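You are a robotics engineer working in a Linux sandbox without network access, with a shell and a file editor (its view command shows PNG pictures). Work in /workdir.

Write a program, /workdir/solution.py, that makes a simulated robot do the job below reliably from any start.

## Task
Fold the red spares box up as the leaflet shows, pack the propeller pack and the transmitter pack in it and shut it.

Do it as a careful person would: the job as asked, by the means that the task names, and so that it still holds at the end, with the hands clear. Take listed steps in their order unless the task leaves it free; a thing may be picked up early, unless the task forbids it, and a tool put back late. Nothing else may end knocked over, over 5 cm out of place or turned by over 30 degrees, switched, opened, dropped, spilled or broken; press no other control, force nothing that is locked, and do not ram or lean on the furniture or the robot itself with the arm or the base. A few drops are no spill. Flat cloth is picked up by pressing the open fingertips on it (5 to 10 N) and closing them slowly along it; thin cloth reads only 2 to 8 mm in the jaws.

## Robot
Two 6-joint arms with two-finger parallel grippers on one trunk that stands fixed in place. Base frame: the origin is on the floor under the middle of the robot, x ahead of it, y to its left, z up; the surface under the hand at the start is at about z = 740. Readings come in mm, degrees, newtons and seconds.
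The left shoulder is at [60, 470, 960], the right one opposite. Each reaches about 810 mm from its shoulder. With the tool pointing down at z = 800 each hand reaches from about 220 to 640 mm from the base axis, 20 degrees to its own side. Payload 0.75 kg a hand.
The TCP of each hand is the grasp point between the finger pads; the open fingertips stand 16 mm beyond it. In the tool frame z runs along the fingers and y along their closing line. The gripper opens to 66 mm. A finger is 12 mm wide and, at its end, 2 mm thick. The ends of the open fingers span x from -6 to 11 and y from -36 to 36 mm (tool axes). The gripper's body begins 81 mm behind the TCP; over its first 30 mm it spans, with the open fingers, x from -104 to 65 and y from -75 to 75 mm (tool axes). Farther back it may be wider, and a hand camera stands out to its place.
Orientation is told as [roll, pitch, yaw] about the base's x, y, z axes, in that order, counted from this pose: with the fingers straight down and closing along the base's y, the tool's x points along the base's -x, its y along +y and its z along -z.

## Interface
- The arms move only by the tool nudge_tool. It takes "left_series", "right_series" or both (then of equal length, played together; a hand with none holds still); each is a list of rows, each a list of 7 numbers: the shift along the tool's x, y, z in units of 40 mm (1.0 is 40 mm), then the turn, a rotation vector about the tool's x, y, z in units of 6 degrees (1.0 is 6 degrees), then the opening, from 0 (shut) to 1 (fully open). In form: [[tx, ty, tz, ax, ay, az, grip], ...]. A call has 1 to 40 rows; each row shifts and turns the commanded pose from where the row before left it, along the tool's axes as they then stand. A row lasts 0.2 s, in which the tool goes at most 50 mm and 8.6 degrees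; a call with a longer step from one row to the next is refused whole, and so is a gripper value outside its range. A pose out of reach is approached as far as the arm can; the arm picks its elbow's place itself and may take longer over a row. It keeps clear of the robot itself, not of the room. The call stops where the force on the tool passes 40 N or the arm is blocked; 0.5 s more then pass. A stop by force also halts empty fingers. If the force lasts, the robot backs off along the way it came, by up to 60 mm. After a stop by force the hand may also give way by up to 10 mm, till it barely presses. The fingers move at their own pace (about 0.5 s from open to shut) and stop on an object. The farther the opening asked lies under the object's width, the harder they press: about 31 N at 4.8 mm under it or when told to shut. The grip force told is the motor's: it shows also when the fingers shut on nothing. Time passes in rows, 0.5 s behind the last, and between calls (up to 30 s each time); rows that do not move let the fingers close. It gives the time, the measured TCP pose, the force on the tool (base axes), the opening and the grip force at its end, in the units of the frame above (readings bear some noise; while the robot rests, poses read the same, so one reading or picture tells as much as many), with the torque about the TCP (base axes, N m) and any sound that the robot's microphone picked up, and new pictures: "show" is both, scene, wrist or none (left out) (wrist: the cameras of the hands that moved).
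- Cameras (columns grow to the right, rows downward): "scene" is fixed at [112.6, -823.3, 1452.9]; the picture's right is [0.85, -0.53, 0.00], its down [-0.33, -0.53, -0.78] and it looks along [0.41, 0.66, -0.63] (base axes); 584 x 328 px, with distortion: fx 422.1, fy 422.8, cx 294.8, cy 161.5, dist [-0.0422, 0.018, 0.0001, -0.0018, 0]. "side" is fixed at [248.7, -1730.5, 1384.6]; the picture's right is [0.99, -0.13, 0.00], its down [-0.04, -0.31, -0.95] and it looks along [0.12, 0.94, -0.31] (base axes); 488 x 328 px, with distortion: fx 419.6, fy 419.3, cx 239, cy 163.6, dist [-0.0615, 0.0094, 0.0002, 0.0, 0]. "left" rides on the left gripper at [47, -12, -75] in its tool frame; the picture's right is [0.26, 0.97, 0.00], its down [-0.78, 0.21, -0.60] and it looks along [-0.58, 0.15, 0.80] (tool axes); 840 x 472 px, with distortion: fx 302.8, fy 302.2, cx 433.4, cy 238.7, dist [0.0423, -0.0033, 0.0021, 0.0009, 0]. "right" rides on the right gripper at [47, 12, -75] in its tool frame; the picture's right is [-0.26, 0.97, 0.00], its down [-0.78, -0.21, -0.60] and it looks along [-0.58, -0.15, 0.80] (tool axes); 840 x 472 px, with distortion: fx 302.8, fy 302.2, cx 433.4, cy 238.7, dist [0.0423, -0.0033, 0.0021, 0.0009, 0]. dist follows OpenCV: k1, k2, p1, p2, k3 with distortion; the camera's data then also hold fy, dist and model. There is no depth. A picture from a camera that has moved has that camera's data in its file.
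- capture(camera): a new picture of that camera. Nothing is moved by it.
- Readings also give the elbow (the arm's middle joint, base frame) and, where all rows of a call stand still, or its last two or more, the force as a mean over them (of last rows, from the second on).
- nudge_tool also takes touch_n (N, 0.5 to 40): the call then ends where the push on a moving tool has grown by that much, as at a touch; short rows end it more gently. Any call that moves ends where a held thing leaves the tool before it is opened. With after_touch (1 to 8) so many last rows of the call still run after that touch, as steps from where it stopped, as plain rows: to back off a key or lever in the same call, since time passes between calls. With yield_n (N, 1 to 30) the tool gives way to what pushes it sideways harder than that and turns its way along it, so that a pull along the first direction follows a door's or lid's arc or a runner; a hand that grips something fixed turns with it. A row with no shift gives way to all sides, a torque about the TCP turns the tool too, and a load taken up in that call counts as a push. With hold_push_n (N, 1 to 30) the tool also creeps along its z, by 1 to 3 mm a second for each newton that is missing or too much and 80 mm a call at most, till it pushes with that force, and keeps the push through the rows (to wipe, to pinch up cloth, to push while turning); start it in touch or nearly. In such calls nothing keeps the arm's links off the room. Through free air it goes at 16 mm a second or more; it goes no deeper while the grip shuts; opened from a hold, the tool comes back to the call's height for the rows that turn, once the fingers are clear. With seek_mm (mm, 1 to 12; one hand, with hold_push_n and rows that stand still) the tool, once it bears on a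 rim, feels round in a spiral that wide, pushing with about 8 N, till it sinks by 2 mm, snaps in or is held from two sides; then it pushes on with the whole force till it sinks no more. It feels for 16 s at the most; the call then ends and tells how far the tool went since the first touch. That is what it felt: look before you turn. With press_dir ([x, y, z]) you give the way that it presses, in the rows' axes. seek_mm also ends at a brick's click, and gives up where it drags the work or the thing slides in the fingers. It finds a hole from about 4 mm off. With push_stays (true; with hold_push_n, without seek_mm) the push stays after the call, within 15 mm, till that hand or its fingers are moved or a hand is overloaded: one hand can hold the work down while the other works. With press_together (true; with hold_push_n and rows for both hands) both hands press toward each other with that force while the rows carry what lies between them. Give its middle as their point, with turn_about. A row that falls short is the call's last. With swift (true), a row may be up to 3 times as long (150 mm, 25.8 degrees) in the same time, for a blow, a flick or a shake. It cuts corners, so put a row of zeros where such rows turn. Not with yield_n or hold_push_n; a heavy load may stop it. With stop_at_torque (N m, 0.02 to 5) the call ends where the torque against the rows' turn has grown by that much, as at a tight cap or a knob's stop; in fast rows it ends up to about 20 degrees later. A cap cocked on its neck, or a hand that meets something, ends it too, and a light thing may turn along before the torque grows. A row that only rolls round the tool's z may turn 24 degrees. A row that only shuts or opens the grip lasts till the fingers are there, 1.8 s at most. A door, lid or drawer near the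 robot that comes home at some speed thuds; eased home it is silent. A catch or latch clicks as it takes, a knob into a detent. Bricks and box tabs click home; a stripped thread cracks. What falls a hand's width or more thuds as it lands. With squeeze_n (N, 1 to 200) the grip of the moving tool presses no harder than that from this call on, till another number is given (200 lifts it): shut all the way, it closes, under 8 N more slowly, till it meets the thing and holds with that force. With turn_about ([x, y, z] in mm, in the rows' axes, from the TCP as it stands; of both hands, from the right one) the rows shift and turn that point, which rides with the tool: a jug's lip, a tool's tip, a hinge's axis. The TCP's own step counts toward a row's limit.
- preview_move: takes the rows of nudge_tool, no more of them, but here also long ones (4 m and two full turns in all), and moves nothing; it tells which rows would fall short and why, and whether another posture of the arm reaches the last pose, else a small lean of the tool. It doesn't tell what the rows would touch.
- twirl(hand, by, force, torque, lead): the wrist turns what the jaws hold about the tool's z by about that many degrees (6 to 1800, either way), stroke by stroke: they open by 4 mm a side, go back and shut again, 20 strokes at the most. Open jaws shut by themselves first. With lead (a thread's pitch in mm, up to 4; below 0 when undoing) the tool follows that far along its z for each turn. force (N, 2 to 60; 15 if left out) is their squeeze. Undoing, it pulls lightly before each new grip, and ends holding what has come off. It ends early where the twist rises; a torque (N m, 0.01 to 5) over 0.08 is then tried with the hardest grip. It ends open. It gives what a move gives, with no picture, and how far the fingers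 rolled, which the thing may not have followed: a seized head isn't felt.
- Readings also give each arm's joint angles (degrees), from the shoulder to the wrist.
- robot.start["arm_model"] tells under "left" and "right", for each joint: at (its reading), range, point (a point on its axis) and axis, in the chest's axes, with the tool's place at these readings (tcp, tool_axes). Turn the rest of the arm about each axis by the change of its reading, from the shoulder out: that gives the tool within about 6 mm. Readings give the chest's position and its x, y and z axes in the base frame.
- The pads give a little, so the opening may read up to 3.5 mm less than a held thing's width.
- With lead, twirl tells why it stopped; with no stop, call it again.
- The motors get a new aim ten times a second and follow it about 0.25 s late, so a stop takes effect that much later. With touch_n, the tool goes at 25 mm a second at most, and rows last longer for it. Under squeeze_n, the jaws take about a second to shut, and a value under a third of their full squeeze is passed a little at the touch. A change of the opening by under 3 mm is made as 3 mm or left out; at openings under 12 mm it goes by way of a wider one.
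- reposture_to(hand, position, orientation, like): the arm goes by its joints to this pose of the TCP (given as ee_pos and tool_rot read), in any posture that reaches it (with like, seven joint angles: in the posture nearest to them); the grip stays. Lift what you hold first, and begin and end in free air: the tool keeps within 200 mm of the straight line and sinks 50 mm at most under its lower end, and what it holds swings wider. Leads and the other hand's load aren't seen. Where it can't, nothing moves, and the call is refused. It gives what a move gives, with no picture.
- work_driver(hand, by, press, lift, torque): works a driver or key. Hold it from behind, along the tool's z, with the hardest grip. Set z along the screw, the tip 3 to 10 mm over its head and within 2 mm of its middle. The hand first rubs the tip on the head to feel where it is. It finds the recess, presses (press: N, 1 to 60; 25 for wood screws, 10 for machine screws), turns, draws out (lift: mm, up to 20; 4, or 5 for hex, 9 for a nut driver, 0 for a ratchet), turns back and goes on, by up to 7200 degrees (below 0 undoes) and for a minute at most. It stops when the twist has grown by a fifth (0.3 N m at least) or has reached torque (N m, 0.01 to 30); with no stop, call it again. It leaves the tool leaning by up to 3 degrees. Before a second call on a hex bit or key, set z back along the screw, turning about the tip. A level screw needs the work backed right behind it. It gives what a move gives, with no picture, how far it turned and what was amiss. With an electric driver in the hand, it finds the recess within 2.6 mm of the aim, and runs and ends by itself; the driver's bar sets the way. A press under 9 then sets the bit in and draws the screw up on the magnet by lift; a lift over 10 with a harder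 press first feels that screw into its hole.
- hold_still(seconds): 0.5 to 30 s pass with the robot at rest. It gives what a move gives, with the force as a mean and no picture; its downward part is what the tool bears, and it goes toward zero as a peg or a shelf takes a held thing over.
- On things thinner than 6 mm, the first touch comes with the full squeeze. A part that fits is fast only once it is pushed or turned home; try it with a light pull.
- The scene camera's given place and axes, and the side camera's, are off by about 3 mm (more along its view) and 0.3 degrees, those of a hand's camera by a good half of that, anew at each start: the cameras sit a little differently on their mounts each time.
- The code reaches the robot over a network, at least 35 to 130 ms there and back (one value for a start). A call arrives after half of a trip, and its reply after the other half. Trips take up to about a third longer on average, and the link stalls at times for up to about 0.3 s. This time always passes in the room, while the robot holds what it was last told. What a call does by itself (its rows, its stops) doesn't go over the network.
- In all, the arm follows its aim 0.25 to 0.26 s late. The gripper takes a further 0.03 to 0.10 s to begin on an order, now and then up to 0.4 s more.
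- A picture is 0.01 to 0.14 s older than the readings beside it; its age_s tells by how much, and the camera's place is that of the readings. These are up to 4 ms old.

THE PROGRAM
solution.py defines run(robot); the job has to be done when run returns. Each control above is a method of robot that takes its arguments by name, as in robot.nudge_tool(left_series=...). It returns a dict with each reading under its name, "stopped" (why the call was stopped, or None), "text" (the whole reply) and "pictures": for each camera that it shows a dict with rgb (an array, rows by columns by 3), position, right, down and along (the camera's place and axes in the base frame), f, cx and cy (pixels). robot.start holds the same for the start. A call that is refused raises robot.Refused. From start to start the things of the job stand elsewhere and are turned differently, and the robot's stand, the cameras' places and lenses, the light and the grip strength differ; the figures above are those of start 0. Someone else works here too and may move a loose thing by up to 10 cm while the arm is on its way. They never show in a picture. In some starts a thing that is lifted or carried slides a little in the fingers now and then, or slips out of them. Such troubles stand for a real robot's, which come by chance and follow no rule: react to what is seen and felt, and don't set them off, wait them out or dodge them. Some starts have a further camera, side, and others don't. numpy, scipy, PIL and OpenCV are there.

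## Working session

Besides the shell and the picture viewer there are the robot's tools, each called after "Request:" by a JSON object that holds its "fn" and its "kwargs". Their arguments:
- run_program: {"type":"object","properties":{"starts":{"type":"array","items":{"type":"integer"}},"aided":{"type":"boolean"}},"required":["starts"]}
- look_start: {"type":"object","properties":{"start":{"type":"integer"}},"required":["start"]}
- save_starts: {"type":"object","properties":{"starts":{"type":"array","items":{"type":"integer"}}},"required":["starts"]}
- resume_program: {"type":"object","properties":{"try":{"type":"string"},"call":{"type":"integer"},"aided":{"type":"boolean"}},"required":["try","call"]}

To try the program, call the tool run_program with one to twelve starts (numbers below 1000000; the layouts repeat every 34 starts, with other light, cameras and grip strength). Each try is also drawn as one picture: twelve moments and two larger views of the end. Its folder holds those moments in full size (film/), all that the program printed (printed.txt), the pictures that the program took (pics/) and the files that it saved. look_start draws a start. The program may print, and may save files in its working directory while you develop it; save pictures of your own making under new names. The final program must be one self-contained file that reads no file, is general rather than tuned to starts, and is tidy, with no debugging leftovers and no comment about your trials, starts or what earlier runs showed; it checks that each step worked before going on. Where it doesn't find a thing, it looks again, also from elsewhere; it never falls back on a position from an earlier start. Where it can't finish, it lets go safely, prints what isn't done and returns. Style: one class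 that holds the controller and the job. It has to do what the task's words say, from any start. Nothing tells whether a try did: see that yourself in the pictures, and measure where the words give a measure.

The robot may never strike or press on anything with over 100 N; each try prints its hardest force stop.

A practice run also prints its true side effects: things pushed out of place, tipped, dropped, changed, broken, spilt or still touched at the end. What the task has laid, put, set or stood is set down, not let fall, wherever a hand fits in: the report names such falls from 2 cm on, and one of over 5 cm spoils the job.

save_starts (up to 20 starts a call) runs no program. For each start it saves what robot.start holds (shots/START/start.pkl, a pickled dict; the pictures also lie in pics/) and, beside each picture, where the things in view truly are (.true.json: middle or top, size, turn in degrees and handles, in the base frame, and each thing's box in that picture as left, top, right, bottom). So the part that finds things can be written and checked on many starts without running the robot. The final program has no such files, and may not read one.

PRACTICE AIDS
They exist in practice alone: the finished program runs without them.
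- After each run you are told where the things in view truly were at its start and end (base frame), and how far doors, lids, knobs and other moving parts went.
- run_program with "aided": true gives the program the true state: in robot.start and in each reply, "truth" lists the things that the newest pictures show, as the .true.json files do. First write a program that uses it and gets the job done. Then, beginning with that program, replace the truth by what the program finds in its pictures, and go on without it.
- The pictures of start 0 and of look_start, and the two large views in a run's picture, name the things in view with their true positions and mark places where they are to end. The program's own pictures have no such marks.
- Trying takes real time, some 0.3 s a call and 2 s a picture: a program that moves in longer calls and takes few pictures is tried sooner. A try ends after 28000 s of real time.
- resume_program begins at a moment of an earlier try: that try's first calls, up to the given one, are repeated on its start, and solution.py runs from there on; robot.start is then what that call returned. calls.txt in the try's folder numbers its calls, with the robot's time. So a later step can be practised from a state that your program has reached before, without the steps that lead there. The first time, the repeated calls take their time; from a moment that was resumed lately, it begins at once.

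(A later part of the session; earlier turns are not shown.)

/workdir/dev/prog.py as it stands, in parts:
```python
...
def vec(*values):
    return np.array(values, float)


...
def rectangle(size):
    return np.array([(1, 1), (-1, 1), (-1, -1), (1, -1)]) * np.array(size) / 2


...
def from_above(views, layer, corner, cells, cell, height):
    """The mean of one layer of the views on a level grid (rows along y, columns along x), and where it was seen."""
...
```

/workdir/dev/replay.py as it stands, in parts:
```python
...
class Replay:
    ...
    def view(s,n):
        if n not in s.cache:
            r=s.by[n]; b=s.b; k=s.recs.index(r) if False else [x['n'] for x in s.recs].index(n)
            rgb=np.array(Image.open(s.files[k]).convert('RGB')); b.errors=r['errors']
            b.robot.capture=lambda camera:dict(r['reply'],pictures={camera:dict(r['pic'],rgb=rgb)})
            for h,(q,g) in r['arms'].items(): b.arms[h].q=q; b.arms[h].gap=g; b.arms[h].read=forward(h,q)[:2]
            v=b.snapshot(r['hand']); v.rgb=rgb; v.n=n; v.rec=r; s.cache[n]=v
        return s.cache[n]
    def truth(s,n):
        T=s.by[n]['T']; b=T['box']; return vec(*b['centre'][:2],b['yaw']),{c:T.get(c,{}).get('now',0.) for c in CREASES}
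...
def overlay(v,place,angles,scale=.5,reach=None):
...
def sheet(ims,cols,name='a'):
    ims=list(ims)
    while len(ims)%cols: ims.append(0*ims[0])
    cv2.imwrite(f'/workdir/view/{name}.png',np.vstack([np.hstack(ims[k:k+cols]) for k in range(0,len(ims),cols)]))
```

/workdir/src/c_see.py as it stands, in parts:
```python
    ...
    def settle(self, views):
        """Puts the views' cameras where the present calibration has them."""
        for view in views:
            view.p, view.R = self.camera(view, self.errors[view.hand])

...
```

Request:
{"fn": "run_program", "kwargs": {"starts": [0,31,7,19], "aided": true}}

```text
start 0: the program ran to its end; ended at 604 s after 314 calls; force stops 0; side effects: none; picture: runs/054_start0/film.png
truly, at the start (base frame, mm): red spares box middle [416.0, -175.0, 741.0], turned -149.0 degrees; propeller pack middle [345.0, 149.0, 749.0], turned 150.0 degrees; red spares box inside top [417.0, -176.0, 743.0], turned -149.0 degrees; transmitter pack middle [458.0, 193.0, 749.0], turned 88.0 degrees; red spares box right front ear middle [265.0, -141.0, 741.0], turned to -0.0 degrees (shut 90.0, open 0.0); red spares box right side middle [320.0, -233.0, 741.0], turned to 0.0 degrees (shut 90.0, open 0.0); red spares box inner wall middle [331.0, -34.0, 741.0], turned to -0.0 degrees (shut 90.0, open 0.0); red spares box front wall middle [361.0, -83.0, 741.0], turned to -0.0 degrees (shut 90.0, open 0.0); red spares box wall top middle [346.0, -58.0, 741.0], turned to -0.0 degrees (shut 90.0, open 0.0); red spares box right back ear middle [376.0, -324.0, 741.0], turned to 0.0 degrees (shut 90.0, open 0.0); red spares box left front ear middle [457.0, -25.0, 741.0], turned to -0.0 degrees (shut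 90.0, open 0.0); red spares box back wall middle [472.0, -267.0, 741.0], turned to -0.0 degrees (shut 90.0, open 0.0); red spares box left side middle [512.0, -117.0, 741.0], turned to 0.0 degrees (shut 90.0, open 0.0); red spares box left back ear middle [567.0, -209.0, 741.0], turned to 0.0 degrees (shut 90.0, open 0.0); red spares box right lid wing middle [439.0, -409.0, 741.0], turned to 0.0 degrees (shut 90.0, open 0.0); red spares box lid middle [524.0, -354.0, 741.0], turned to 0.0 degrees (shut 90.0, open 0.0)
truly, at the end (base frame, mm): red spares box middle [379.0, -88.0, 742.0], turned -177.0 degrees; propeller pack middle [383.0, 290.0, 749.0], turned 180.0 degrees; red spares box inside top [379.0, -89.0, 743.0], turned -177.0 degrees; transmitter pack middle [521.0, 290.0, 749.0], turned -180.0 degrees; red spares box inner wall middle [371.0, 77.0, 742.0], turned to 0.5 degrees (shut 90.0, open 0.0); red spares box wall top middle [372.0, 48.0, 742.0], turned to 0.7 degrees (shut 90.0, open 0.0); red spares box front wall middle [374.0, 20.0, 742.0], turned to -0.0 degrees (shut 90.0, open 0.0); red spares box left front ear middle [486.0, 26.0, 742.0], turned to 0.0 degrees (shut 90.0, open 0.0); red spares box right front ear middle [262.0, 14.0, 742.0], turned to -0.0 degrees (shut 90.0, open 0.0); red spares box lid middle [390.0, -297.0, 741.0], turned to 0.0 degrees (shut 90.0, open 0.0); red spares box back wall middle [385.0, -195.0, 741.0], turned to 0.0 degrees (shut 90.0, open 0.0); red spares box right lid wing middle [289.0, -305.0, 742.0], turned to 0.2 degrees (shut 90.0, open 0.0); red spares box lid flap middle [396.0, -394.0, 742.0], turned to 0.2 degrees (shut 90.0, open 0.0); red spares box left lid wing middle [492.0, -295.0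, 742.0], turned to 0.2 degrees (shut 90.0, open 0.0); red spares box left side middle [491.0, -82.0, 742.0], turned to 0.9 degrees (shut 90.0, open 0.0); red spares box right back ear middle [273.0, -200.0, 742.0], turned to 0.3 degrees (shut 90.0, open 0.0)
truly, parts that move: red spares box right front ear turns from 90 (shut) to 0 (open) degrees: -0 at the start, -0 to -0 on the way, -0 at the end; red spares box right side turns from 90 (shut) to 0 (open) degrees: 0 at the start, 0 to 0.9 on the way, 0.8 at the end; red spares box inner wall turns from 90 (shut) to 0 (open) degrees: -0 at the start, -0.3 to 0.6 on the way, 0.5 at the end; red spares box front wall turns from 90 (shut) to 0 (open) degrees: -0 at the start, -0.1 to 0.3 on the way, -0 at the end; red spares box wall top turns from 90 (shut) to 0 (open) degrees: -0 at the start, -0.2 to 1.5 on the way, 0.7 at the end; red spares box right back ear turns from 90 (shut) to 0 (open) degrees: 0 at the start, 0 to 0.3 on the way, 0.3 at the end; red spares box left front ear turns from 90 (shut) to 0 (open) degrees: -0 at the start, -0 to -0 on the way, 0 at the end; red spares box back wall turns from 90 (shut) to 0 (open) degrees: -0 at the start, -0 to 0.2 on the way, 0 at the end

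start 31: the program ran to its end; ended at 792 s after 390 calls; force stops 0; side effects: none; picture: runs/054_start31/film.png
truly, at the start (base frame, mm): red spares box middle [445.0, -293.0, 741.0], turned 15.0 degrees; propeller pack middle [379.0, 124.0, 749.0], turned 32.0 degrees; red spares box inside top [445.0, -292.0, 743.0], turned 15.0 degrees; transmitter pack middle [559.0, 94.0, 749.0], turned 149.0 degrees; red spares box back wall middle [417.0, -190.0, 741.0], turned to -0.0 degrees (shut 90.0, open 0.0); red spares box right side middle [553.0, -263.0, 741.0], turned to 0.0 degrees (shut 90.0, open 0.0); red spares box left side middle [337.0, -323.0, 741.0], turned to 0.0 degrees (shut 90.0, open 0.0); red spares box right back ear middle [525.0, -161.0, 741.0], turned to 0.0 degrees (shut 90.0, open 0.0); red spares box front wall middle [474.0, -397.0, 741.0], turned to -0.0 degrees (shut 90.0, open 0.0); red spares box left back ear middle [309.0, -220.0, 741.0], turned to 0.0 degrees (shut 90.0, open 0.0); red spares box lid flap middle [363.0, 2.0, 741.0], turned to 0.0 degrees (shut 90.0, open 0.0); red spares box wall top middle [481.0, -425.0, 741.0], turned to -0.0 degrees (shut 90.0, open 0.0); red spares box right front ear middle [582.0, -367.0, 741.0], turned to -0.0 degrees (shut 90.0, open 0.0); red spares box left front ear middle [366.0, -427.0, 741.0], turned to -0.0 degrees (shut 90.0, open 0.0); red spares box lid middle [389.0, -92.0, 741.0], turned to 0.0 degrees (shut 90.0, open 0.0); red spares box inner wall middle [489.0, -452.0, 741.0], turned to -0.0 degrees (shut 90.0, open 0.0)
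truly, at the end (base frame, mm): red spares box middle [380.0, -90.0, 742.0], turned 178.0 degrees; propeller pack middle [385.0, 289.0, 749.0], turned 0.0 degrees; red spares box inside top [380.0, -92.0, 743.0], turned 178.0 degrees; transmitter pack middle [526.0, 288.0, 749.0], turned 180.0 degrees; red spares box inner wall middle [385.0, 74.0, 742.0], turned to 0.7 degrees (shut 90.0, open 0.0); red spares box wall top middle [384.0, 46.0, 742.0], turned to 1.0 degrees (shut 90.0, open 0.0); red spares box front wall middle [383.0, 17.0, 742.0], turned to -0.0 degrees (shut 90.0, open 0.0); red spares box left front ear middle [495.0, 13.0, 742.0], turned to 0.3 degrees (shut 90.0, open 0.0); red spares box right front ear middle [271.0, 21.0, 742.0], turned to 0.2 degrees (shut 90.0, open 0.0); red spares box lid middle [373.0, -300.0, 741.0], turned to 0.0 degrees (shut 90.0, open 0.0); red spares box back wall middle [376.0, -198.0, 741.0], turned to 0.0 degrees (shut 90.0, open 0.0); red spares box left lid wing middle [474.0, -306.0, 742.0], turned to 0.2 degrees (shut 90.0, open 0.0); red spares box right lid wing middle [271.0, -300.0, 742.0], turned to 0.2 degrees (shut 90.0, open 0.0); red spares box lid flap middle [369.0, -397.0, 742.0], turned to 0.2 degrees (shut 90.0, open 0.0); red spares box left side middle [492.0, -94.0, 742.0], turned to 0.9 degrees (shut 90.0, open 0.0); red spares box left back ear middle [488.0, -201.0, 742.0], turned to 0.2 degrees (shut 90.0, open 0.0)
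truly, parts that move: red spares box back wall turns from 90 (shut) to 0 (open) degrees: -0 at the start, -0 to 0.2 on the way, 0 at the end; red spares box right side turns from 90 (shut) to 0 (open) degrees: 0 at the start, 0 to 1.3 on the way, 0.5 at the end; red spares box left side turns from 90 (shut) to 0 (open) degrees: 0 at the start, -0.1 to 2.7 on the way, 0.9 at the end; red spares box right back ear turns from 90 (shut) to 0 (open) degrees: 0 at the start, 0 to 0.5 on the way, 0.2 at the end; red spares box front wall turns from 90 (shut) to 0 (open) degrees: -0 at the start, -0.1 to 0.3 on the way, -0 at the end; red spares box left back ear turns from 90 (shut) to 0 (open) degrees: 0 at the start, -0.1 to 0.2 on the way, 0.2 at the end; red spares box lid flap turns from 90 (shut) to 0 (open) degrees: 0 at the start, 0 to 0.3 on the way, 0.2 at the end; red spares box wall top turns from 90 (shut) to 0 (open) degrees: -0 at the start, -0.2 to 1.7 on the way, 1 at the end

start 7: the program ran to its end; ended at 143 s after 85 calls; force stops 0; side effects: none; picture: runs/054_start7/film.png
truly, at the start (base frame, mm): red spares box middle [299.0, -236.0, 741.0], turned 158.0 degrees; propeller pack middle [549.0, -39.0, 749.0], turned 113.0 degrees; red spares box inside top [298.0, -237.0, 743.0], turned 158.0 degrees; transmitter pack middle [370.0, 136.0, 749.0], turned 38.0 degrees; red spares box left side middle [403.0, -278.0, 741.0], turned to -0.0 degrees (shut 90.0, open 0.0); red spares box left back ear middle [363.0, -377.0, 741.0], turned to 0.0 degrees (shut 90.0, open 0.0); red spares box inner wall middle [360.0, -83.0, 741.0], turned to -0.0 degrees (shut 90.0, open 0.0); red spares box back wall middle [259.0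, -335.0, 741.0], turned to -0.0 degrees (shut 90.0, open 0.0); red spares box wall top middle [349.0, -109.0, 741.0], turned to -0.0 degrees (shut 90.0, open 0.0); red spares box left front ear middle [443.0, -178.0, 741.0], turned to -0.0 degrees (shut 90.0, open 0.0); red spares box right front ear middle [235.0, -94.0, 741.0], turned to -0.0 degrees (shut 90.0, open 0.0); red spares box front wall middle [339.0, -136.0, 741.0], turned to -0.0 degrees (shut 90.0, open 0.0); leaflet middle [630.0, -414.0, 873.0], turned -91.0 degrees; red spares box left lid wing middle [314.0, -471.0, 741.0], turned to 0.0 degrees (shut 90.0, open 0.0); red spares box lid middle [221.0, -430.0, 741.0], turned to -0.0 degrees (shut 90.0, open 0.0); red spares box right side middle [194.0, -194.0, 741.0], turned to -0.0 degrees (shut 90.0, open 0.0)
truly, at the end (base frame, mm): red spares box middle [299.0, -236.0, 741.0], turned 158.0 degrees; propeller pack middle [418.0, 99.0, 749.0], turned 112.0 degrees; red spares box inside top [298.0, -237.0, 743.0], turned 158.0 degrees; transmitter pack middle [346.0, 290.0, 749.0], turned -1.0 degrees; red spares box left back ear middle [363.0, -377.0, 741.0], turned to 0.0 degrees (shut 90.0, open 0.0); red spares box left lid wing middle [314.0, -471.0, 741.0], turned to 0.0 degrees (shut 90.0, open 0.0); red spares box back wall middle [259.0, -335.0, 741.0], turned to -0.0 degrees (shut 90.0, open 0.0); red spares box lid middle [221.0, -430.0, 741.0], turned to -0.0 degrees (shut 90.0, open 0.0); red spares box left side middle [403.0, -278.0, 741.0], turned to -0.0 degrees (shut 90.0, open 0.0); red spares box lid flap middle [185.0, -520.0, 741.0], turned to 0.0 degrees (shut 90.0, open 0.0); leaflet middle [630.0, -414.0, 873.0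], turned -91.0 degrees; red spares box right back ear middle [155.0, -293.0, 741.0], turned to 0.0 degrees (shut 90.0, open 0.0); red spares box right lid wing middle [125.0, -395.0, 741.0], turned to 0.0 degrees (shut 90.0, open 0.0); red spares box left front ear middle [443.0, -178.0, 741.0], turned to -0.0 degrees (shut 90.0, open 0.0); red spares box right side middle [194.0, -194.0, 741.0], turned to -0.0 degrees (shut 90.0, open 0.0); red spares box front wall middle [339.0, -136.0, 741.0], turned to -0.0 degrees (shut 90.0, open 0.0)
truly, parts that move: red spares box left side turns from 90 (shut) to 0 (open) degrees: -0 at the start, -0 to -0 on the way, -0 at the end; red spares box left back ear turns from 90 (shut) to 0 (open) degrees: 0 at the start, 0 to 0 on the way, 0 at the end; red spares box inner wall turns from 90 (shut) to 0 (open) degrees: -0 at the start, -0 to -0 on the way, -0 at the end; red spares box back wall turns from 90 (shut) to 0 (open) degrees: -0 at the start, -0 to -0 on the way, -0 at the end; red spares box wall top turns from 90 (shut) to 0 (open) degrees: -0 at the start, -0 to -0 on the way, -0 at the end; red spares box left front ear turns from 90 (shut) to 0 (open) degrees: -0 at the start, -0 to -0 on the way, -0 at the end; red spares box right front ear turns from 90 (shut) to 0 (open) degrees: -0 at the start, -0 to -0 on the way, -0 at the end; red spares box front wall turns from 90 (shut) to 0 (open) degrees: -0 at the start, -0 to -0 on the way, -0 at the end

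start 19: the program ran to its end; ended at 553 s after 294 calls; force stops 0; side effects: none; picture: runs/054_start19/film.png
truly, at the start (base frame, mm): red spares box middle [275.0, -72.0, 741.0], turned -167.0 degrees; propeller pack middle [358.0, 225.0, 749.0], turned 77.0 degrees; red spares box inside top [275.0, -74.0, 743.0], turned -167.0 degrees; transmitter pack middle [497.0, 49.0, 749.0], turned 176.0 degrees; red spares box back wall middle [299.0, -177.0, 741.0], turned to -0.0 degrees (shut 90.0, open 0.0); red spares box left side middle [384.0, -47.0, 741.0], turned to 0.0 degrees (shut 90.0, open 0.0); red spares box inner wall middle [238.0, 88.0, 741.0], turned to -0.0 degrees (shut 90.0, open 0.0); red spares box front wall middle [251.0, 32.0, 741.0], turned to -0.0 degrees (shut 90.0, open 0.0); red spares box wall top middle [245.0, 60.0, 741.0], turned to -0.0 degrees (shut 90.0, open 0.0); red spares box left back ear middle [408.0, -151.0, 741.0], turned to 0.0 degrees (shut 90.0, open 0.0); red spares box right back ear middle [190.0, -202.0, 741.0], turned to 0.0 degrees (shut 90.0, open 0.0); red spares box left front ear middle [360.0, 57.0, 741.0], turned to -0.0 degrees (shut 90.0, open 0.0); red spares box lid middle [322.0, -276.0, 741.0], turned to 0.0 degrees (shut 90.0, open 0.0); red spares box left lid wing middle [422.0, -257.0, 741.0], turned to 0.0 degrees (shut 90.0, open 0.0); red spares box right lid wing middle [223.0, -302.0, 741.0], turned to 0.0 degrees (shut 90.0, open 0.0); red spares box lid flap middle [344.0, -371.0, 741.0], turned to 0.0 degrees (shut 90.0, open 0.0)
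truly, at the end (base frame, mm): red spares box middle [381.0, -88.0, 742.0], turned 180.0 degrees; propeller pack middle [392.0, 290.0, 749.0], turned -1.0 degrees; red spares box inside top [381.0, -90.0, 743.0], turned 180.0 degrees; transmitter pack middle [533.0, 289.0, 749.0], turned -179.0 degrees; red spares box inner wall middle [382.0, 76.0, 742.0], turned to 0.2 degrees (shut 90.0, open 0.0); red spares box wall top middle [382.0, 48.0, 742.0], turned to 0.6 degrees (shut 90.0, open 0.0); red spares box front wall middle [382.0, 19.0, 742.0], turned to -0.0 degrees (shut 90.0, open 0.0); red spares box right front ear middle [270.0, 20.0, 742.0], turned to 0.0 degrees (shut 90.0, open 0.0); red spares box left front ear middle [494.0, 19.0, 742.0], turned to 0.2 degrees (shut 90.0, open 0.0); red spares box lid middle [380.0, -297.0, 741.0], turned to 0.0 degrees (shut 90.0, open 0.0); red spares box back wall middle [380.0, -195.0, 741.0], turned to 0.0 degrees (shut 90.0, open 0.0); red spares box left lid wing middle [481.0, -301.0, 742.0], turned to 0.2 degrees (shut 90.0, open 0.0); red spares box right lid wing middle [278.0, -300.0, 742.0], turned to 0.1 degrees (shut 90.0, open 0.0); red spares box lid flap middle [379.0, -395.0, 742.0], turned to 0.1 degrees (shut 90.0, open 0.0); red spares box right side middle [269.0, -87.0, 742.0], turned to 1.2 degrees (shut 90.0, open 0.0); red spares box left side middle [493.0, -89.0, 742.0], turned to 0.9 degrees (shut 90.0, open 0.0)
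truly, parts that move: red spares box back wall turns from 90 (shut) to 0 (open) degrees: -0 at the start, -0.1 to 0.2 on the way, 0 at the end; red spares box left side turns from 90 (shut) to 0 (open) degrees: 0 at the start, 0 to 1 on the way, 0.9 at the end; red spares box inner wall turns from 90 (shut) to 0 (open) degrees: -0 at the start, -0.4 to 0.4 on the way, 0.2 at the end; red spares box front wall turns from 90 (shut) to 0 (open) degrees: -0 at the start, -0.1 to 0.2 on the way, -0 at the end; red spares box wall top turns from 90 (shut) to 0 (open) degrees: -0 at the start, -0 to 0.8 on the way, 0.6 at the end; red spares box left back ear turns from 90 (shut) to 0 (open) degrees: 0 at the start, 0 to 0.2 on the way, 0.2 at the end; red spares box right back ear turns from 90 (shut) to 0 (open) degrees: 0 at the start, 0 to 0.2 on the way, 0.2 at the end; red spares box left front ear turns from 90 (shut) to 0 (open) degrees: -0 at the start, -0 to 0.2 on the way, 0.2 at the end
```

```bash
cd /workdir; for d in runs/054*; do echo "#### $d"; grep -v "^ pack\|^ learn" $d/o.txt | cut -c1-150; done
```

```text
#### runs/054_start0
 see 82 r  139/142 [ 414.1 -174.   210.9] e[-1.9  1.  -0.1] 
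 see 89 r  141/143 [404.  -89.8 211.5] e[-3.   1.2 -0.5] 
 see 103 r  155/164 [430.6 -89.9 193.9] e[-2.4  0.1 -0.1] 
 see 117 r  140/150 [431.5 -92.1 183.9] e[-1.5  0.9 -0.1] 
 see 124 r  138/148 [394.4 -84.8 184.7] e[-2.6  0.2 -0.3] 
 see 131 r  141/149 [387.6 -82.1 184.6] e[-2.4  0.9 -0.4] 
== carried at call 131 t=None cpu=9
[ 0.4 -0.  -0.1 -0.7 -0.3  0.2 -1.   0.7 -0.1] [ 1.  -0.2  0.2 -2.8 -0.1 -2.9  2.7  0.9 -0.1] e[-1.1  1.  -0.4]
== cal at call 167 t=None cpu=14
 see 171 r  140/152 [388.2 -81.8 184.6] e[-1.8  1.2 -0.4] lid=-4/-0
 far si t0=-2.4 z 1.4 2.0 1.5 tilt -2.3 F21 edge -3.7 push -3 -1 gap 61.8/8.4 a0.2
 far si t0=-1.7 z 1.6 2.2 1.5 tilt -2.2 F16 edge -6.3 push -6 -1 gap 64.8/8.6 a0.2
 far si t0=-1 z 1.7 1.8 2.1 tilt -1.5 F17 edge -5.7 push -5 0 gap 65.7/8.2 a1.2
 far si t0=-0.2 z 1.5 1.8 3.2 tilt -0.5 F20 edge -3.3 push -3 0 gap 65.7/8.5 a1.8
 far si t0=0.6 z 1.6 2.0 4.0 tilt 0.3 F21 edge -2.8 push -3 0 gap 65.4/8.4 a2.3
 see 210 r  130/150 [361.1 -84.9 183.4] e[-1.9  1.1  0.4] lid=-5/-0 fwi=-4/0
 see 217 r  141/143 [429.2 -76.7 182. ] e[-1.8  1.3  0. ] fw=4/0 lid=-5/-0 fwi=-4/0
 see 224 r  141/145 [436.9 -76.4 181.9] e[-1.1  1.6 -0.1] fw=5/0 lid=-5/0 fwi=-4/0
 near s t0=-2.4 z 0.8 1.0 0.9 tilt -2.3 F19 edge 2.7 push 0 0 gap 55.5/2.3 a0.4
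 near s t0=-1.7 z 1.0 1.0 1.8 tilt -1.5 F20 edge 2.6 push 0 0 gap 58.5/8.2 a0.1
 near s t0=-1 z 1.0 1.1 2.1 tilt -1.1 F22 edge 3.3 push -0 0 gap 57.3/8.7 a0.1
 near s t0=-0.2 z 0.8 0.9 2.9 tilt -0.4 F24 edge 2.0 push -1 0 gap 60.9/8.2 a0.1
 near s t0=0.6 z 1.2 0.9 3.9 tilt 0.3 F26 edge 1.9 push -1 0 gap 60.0/8.8 a0.4
 see 263 r  137/147 [444.7 -75.2 182.2] e[-1.3  0.8  0.2] fw=5/0 lid=-5/-0 fwi=-5/0
 see 270 r  141/152 [391.8 -78.7 182.6] e[-2.2  0.3 -0.4] fw=5/0 lid=-5/-0 fwi=-5/0
 see 277 r  131/147 [378.  -82.5 183.1] e[-1.   0.5  0.1] fw=5/0 lid=-6/-0 fwi=-5/0
 inner  t0=-2.4 z -0.6 -0.7 -0.6 tilt -2.1 F18 edge 2.5 push 0 0 gap 54.3/8.7 a-0.1
 inner  t0=-1.7 z -0.6 -0.5 -0.6 tilt -1.9 F20 edge -0.7 push 0 0 gap 63.6/5.7 a0.1
 inner  t0=-1 z -0.6 -0.3 0.6 tilt -1.0 F18 edge 0.4 push -1 0 gap 62.4/6.5 a-0.1
 inner  t0=-0.2 z -0.5 -0.5 1.4 tilt -0.2 F18 edge -0.3 push 0 0 gap 64.8/7.5 a0.4
 inner  t0=0.6 z -0.6 -0.4 2.4 tilt 0.5 F17 edge -0.7 push -1 0 gap 63.9/5.4 a0.4
#### runs/054_start19
 see 83 r  113/135 [273.1 -71.4 193.5] e[-1.9  0.6  0.5] 
 see 97 r  118/140 [277.6 -78.9 182.9] e[-2.4  0.1  0.9] 
 see 104 r  144/155 [350.7 -78.2 180.9] e[-3.3 -0.2  0.9] 
 see 111 r  138/143 [362.4 -77.4 180.9] e[-2.6  0.6  0.9] 
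== carried at call 111 t=None cpu=8
[-0.9 -0.1 -0.1  2.4  1.6  0.5  1.2  0.6 -2. ] [ 1.7  0.6 -0.4 -4.4  1.5 -0.3 -2.2  0.1  1.6] e[-5.   1.3  0.7]
== cal at call 147 t=None cpu=13
 see 151 r  136/141 [360.5 -77.  180.7] e[-4.5  1.   0.7] 
 see 158 r  136/141 [365.  -80.5 180.7] e[-5.   0.5  0.7] 
 far si t0=-2.4 z -3.3 -2.8 -3.3 tilt -2.8 F14 edge -6.1 push -4 -2 gap 61.2/9.6 a0.2
 far si t0=-1.7 z -3.4 -2.8 -3.1 tilt -2.2 F20 edge -5.0 push -2 -1 gap 65.4/9.6 a0.6
 far si t0=-1 z -3.0 -2.7 -2.4 tilt -1.4 F18 edge -4.1 push -2 0 gap 64.8/9.0 a0.8
 far si t0=-0.2 z -3.0 -3.0 -1.5 tilt -0.9 F15 edge -4.9 push -2 -0 gap 64.5/9.0 a0.9
 far si t0=0.6 z -2.9 -2.7 -0.2 tilt 0.2 F17 edge -5.1 push -2 -1 gap 64.8/9.1 a1.0
 see 197 r  134/139 [347.6 -83.1 540. ] e[-4.4  0.9 -0. ] 
 see 204 r  140/146 [377.3 -80.3 539.4] e[-4.7  0.7  0.4] 
 see 211 r  135/141 [383.8 -79.3 539.4] e[-5.2  0.7  0.4] 
 near s t0=-2.4 z -1.9 -1.5 -1.8 tilt -2.1 F18 edge 2.5 push 0 0 gap 56.4/6.7 a0.4
 near s t0=-1.7 z -1.6 -1.7 -1.8 tilt -1.8 F18 edge -0.7 push -2 0 gap 63.6/9.3 a0.4
 near s t0=-1 z -1.7 -1.6 -0.9 tilt -1.0 F17 edge 0.1 push -2 0 gap 63.3/8.2 a1.1
 near s t0=-0.2 z -1.8 -1.8 -0.1 tilt -0.4 F22 edge 2.4 push 0 0 gap 62.7/7.6 a0.6
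 near s t0=0.6 z -1.7 -1.7 0.9 tilt 0.5 F20 edge 0.4 push -1 0 gap 65.1/9.3 a2.9
 see 250 r  135/140 [391.2 -79.3 539.7] e[-4.8  0.7  0.7] 
 see 257 r  135/142 [375.9 -84.1 540.1] e[-5.1  0.9  0.1] 
 inner  t0=-2.4 z -1.4 -1.4 -1.6 tilt -2.1 F17 edge 1.1 push 0 1 gap 59.4/7.2 a0.0
 inner  t0=-1.7 z -1.4 -1.4 -1.0 tilt -1.6 F18 edge 1.9 push 0 0 gap 59.1/7.3 a-0.2
 inner  t0=-1 z -1.1 -1.4 -0.1 tilt -0.9 F14 edge 2.9 push 0 0 gap 57.6/7.2 a0.1
 inner  t0=-0.2 z -1.2 -1.3 0.8 tilt -0.1 F18 edge -0.1 push -1 0 gap 63.9/7.0 a-0.4
 inner  t0=0.6 z -1.4 -1.2 1.5 tilt 0.6 F25 edge 1.7 push -1 0 gap 61.8/7.7 a0.0
#### runs/054_start31
 see 81 r  148/150 [ 448.1 -292.3  375.8] e[3.1 0.7 0.8] 
 see 88 r  133/135 [ 451.6 -102.8  374.6] e[0.6 2.2 0.6] 
 see 102 r  162/163 [ 445.8 -121.6  346.9] e[ 0.8  1.4 -0.1] 
 see 116 r  126/140 [ 350.4 -125.3  309.1] e[-0.6  0.7  0.1] 
 see 130 r  140/170 [ 331.5 -134.6  273.9] e[-0.5  1.4  0.9] 
 see 137 r  149/156 [329.4 -87.7 274.3] e[-0.6  1.3  0.3] fw=-9/-0 wt=-6/-0 iw=-5/-0
 see 151 r  98/151 [326.8 -96.3 235.4] e[-2.2  0.7  0.4] fw=-8/0 wt=-6/-0 iw=-5/-0
 see 165 r  142/150 [ 330.5 -102.   194.4] e[-0.5  3.   0.4] 
 see 179 r  139/149 [ 336.3 -103.2  185.5] e[0.3 2.8 0.5] ns=5/0
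 see 193 r  134/146 [ 336.6 -105.4  181.5] e[0.6 2.6 0.5] ns=6/0
 see 200 r  130/150 [378.8 -82.8 180.9] e[ 0.8  3.2 -0.1] ns=6/0
== carried at call 200 t=None cpu=11
[ 0.1 -0.4  0.4  0.1  0.6 -3.3  0.1 -1.1 -0.6] [ 1.5 -0.1 -0.  -2.9 -0.2  1.3 -0.3  2.1  0.5] e[-2.8  1.3 -0. ]
== cal at call 236 t=None cpu=17
 see 240 r  130/149 [374.7 -85.1 181.1] e[-3.3  0.9  0.1] 
 see 247 r  138/151 [385.3 -80.1 180.9] e[-2.7  0.9  0.9] ns=5/0
 far si t0=-2.4 z 1.0 1.5 1.2 tilt -2.4 F14 edge -2.8 push -3 0 gap 62.3/8.1 a0.1
 far si t0=-1.7 z 1.4 1.3 1.3 tilt -2.2 F15 edge -3.5 push -3 0 gap 63.8/9.4 a0.0
 far si t0=-1 z 1.1 1.4 2.0 tilt -1.5 F19 edge -3.4 push -4 0 gap 65.5/9.3 a0.8
 far si t0=-0.2 z 1.1 1.3 3.1 tilt -0.7 F15 edge -3.1 push -3 0 gap 65.5/9.4 a1.7
 far si t0=0.6 z 1.0 1.5 4.0 tilt 0.1 F17 edge -4.2 push -4 0 gap 65.5/8.8 a2.7
 see 286 r  129/148 [369.9 -78.6 539.1] e[-3.1  0.4  1.1] 
 see 293 r  142/144 [430.7 -76.3 537.5] e[-3.3  2.7  0.5] 
 see 300 r  139/144 [436.3 -77.9 537.7] e[-3.7  2.1  0.7] fw=4/0
 near s t0=-2.4 z 0.9 1.1 1.1 tilt -2.3 F15 edge 2.9 push 0 2 gap 56.8/6.8 a0.2
 near s t0=-1.7 z 0.9 1.0 1.5 tilt -1.7 F19 edge 3.0 push 0 1 gap 57.4/7.4 a0.6
 near s t0=-1 z 1.3 1.2 2.1 tilt -1.2 F18 edge 1.6 push 0 0 gap 61.2/9.5 a0.8
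 near s t0=-0.2 z 1.2 1.2 3.2 tilt -0.3 F17 edge 1.3 push 0 0 gap 62.9/8.6 a0.3
 near s t0=0.6 z 1.1 1.2 3.8 tilt 0.5 F25 edge 0.6 push 0 -1 gap 62.3/9.7 a0.5
 see 339 r  138/145 [434.9 -82.  538.2] e[-3.1  1.   0.2] 
 see 346 r  133/149 [383.2 -81.6 539. ] e[-2.8  0.4  1. ] 
 see 353 r  130/142 [376.8 -82.7 539. ] e[-3.2  0.3  1. ] 
 inner  t0=-2.4 z 1.0 1.0 1.1 tilt -2.2 F20 edge 2.3 push -1 0 gap 57.4/7.4 a-0.0
 inner  t0=-1.7 z 1.2 1.3 1.9 tilt -1.6 F18 edge 1.8 push -1 1 gap 60.6/7.2 a-0.1
 inner  t0=-1 z 0.9 1.2 2.6 tilt -1.0 F18 edge 0.8 push 0 0 gap 64.4/7.1 a0.7
 inner  t0=-0.2 z 1.4 1.0 3.7 tilt -0.1 F17 edge 0.4 push -1 0 gap 64.1/7.3 a0.7
 inner  t0=0.6 z 1.1 1.3 4.3 tilt 0.5 F22 edge -0.1 push -2 0 gap 63.8/7.6 a0.5
#### runs/054_start7
   ! 60 left hand out of reach row 15 (row 15: joint 6 at its end (1 is at the shoulder); short by 6.0 mm and 7.0 degrees)
SETBACK 85 the propeller pack is nowhere to be seen
```

```bash
cd /workdir; grep -v "^ learn" runs/054_start7/o.txt | cut -c1-120; cat > /tmp/r2.py <<'E'
import sys; sys.path.insert(0,'/workdir/dev')
from replay import *
R=Replay('054_start7'); ns=[r['n'] for r in R.recs][-14:]; print(ns); ims=[]
for n in ns[:6]:
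    v=R.view(n); im=overlay(v,*R.truth(n),1); c,_=cv2.findContours(np.uint8(v.bright),cv2.RETR_LIST,cv2.CHAIN_APPROX_NONE); cv2.drawContours(im,c,-1,(0,255,0),1); ims.append(cv2.resize(im,None,fx=.55,fy=.55,interpolation=cv2.INTER_AREA)); print(n,v.q)
sheet(ims,3)
E
python3 /tmp/r2.py
```

```text
 pack 14 prop [549. -35. 113.] [0. 4. 0.]
 pack 14 tran [369. 136.  40.] [-1.  0.  2.]
 pack 36 tran [370. 137.  39.] [0. 1. 1.]
 pack 50 tran [344. 290.   0.] [-2.  0.  1.]
 pack 54 prop [550. -36. 113.] [1. 3. 0.]
   ! 60 left hand out of reach row 15 (row 15: joint 6 at its end (1 is at the shoulder); short by 6.0 mm and 7.0 degree
 pack 63 prop NOT FOUND 
 pack 69 prop NOT FOUND 
 pack 75 prop [414. 110. 112.] [-4. 11.  0.]
 pack 79 prop NOT FOUND 
 pack 85 prop [411. 111. 111.] [-7. 12. -1.]
SETBACK 85 the propeller pack is nowhere to be seen
[54, 61, 63, 65, 67, 69, 71, 73, 75, 77, 79, 81, 83, 85]
54 [ 46.8  40.   51.3  -2.5  88.2 -22.9]
61 [ 54.8  18.   98.5 -35.8  46.5   4.9]
63 [ 57.1  25.8  81.2 -32.   62.   24.1]
65 [61.8  1.5 98.8 -7.8 70.2 84.8]
67 [ 69.2   1.5 100.3 -30.6  72.3  99.5]
69 [ 74.5   3.2 103.2 -51.2  77.4 112. ]
```

View /workdir/view/a.png

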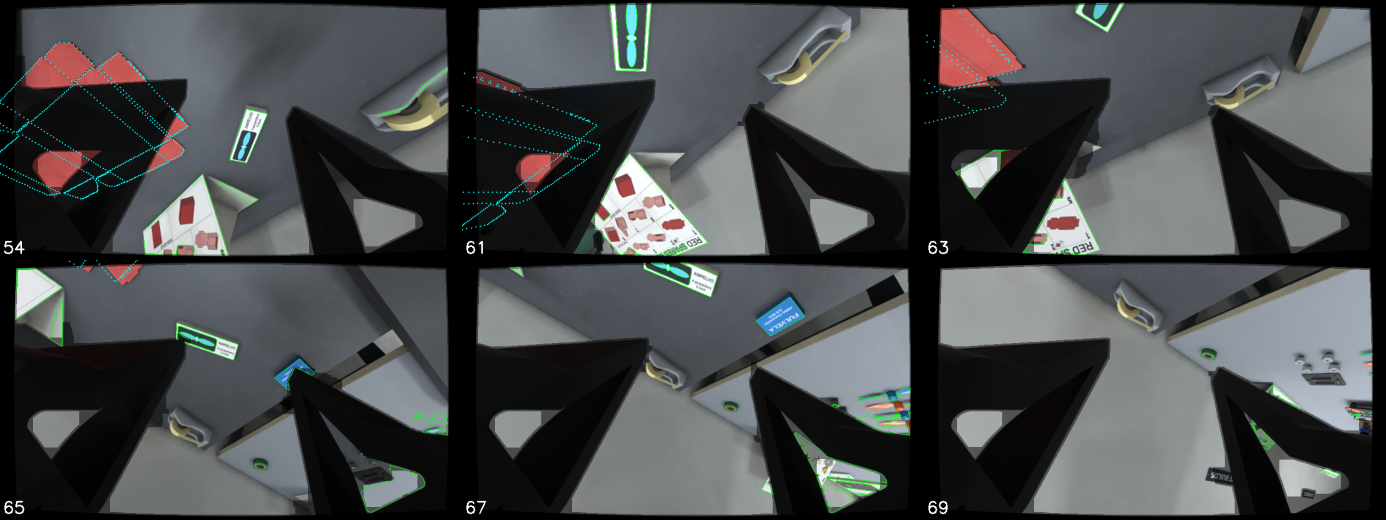

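```bash
cd /workdir; cat > /tmp/r3.py <<'E'
import sys; sys.path.insert(0,'/workdir/dev')
from replay import *
ims=[]
for run in sys.argv[1:]:
    R=Replay(run); vs=[R.view(r['n']) for r in R.recs[:6]]; R.b.errors=R.recs[-1]['errors']; R.b.settle(vs)
    for v in vs:
        K=np.array([[v.focal[0],0,v.centre[0]],[0,v.focal[1],v.centre[1]],[0,0,1]]); u=np.float32(cv2.undistort(v.rgb,K,np.array(v.rec['pic']['dist'],float))); v.r,v.g,v.b=[u[...,k].copy() for k in range(3)]
    im=np.dstack([from_above(vs,c,vec(100,-600),(280,400),2.75,0)[0] for c in 'bgr']); im=np.uint8(np.clip(im*1.3,0,255)).transpose(1,0,2)[::-1,::-1].copy()
    P=lambda x,y:(int(399-(y+600)/2.75),int(279-(x-100)/2.75))
    cv2.rectangle(im,P(303,265),P(567,315),(0,255,0),1)
    for x in range(200,900,100): cv2.putText(im,str(x),P(x,500),0,.35,(0,255,255))
    cv2.putText(im,run,(250,275),0,.5,(0,255,255)); ims.append(im)
sheet(ims,min(len(ims),4))
E
python3 /tmp/r3.py 054_start7 054_start19 054_start31 054_start0
```

```text
(no output)
```

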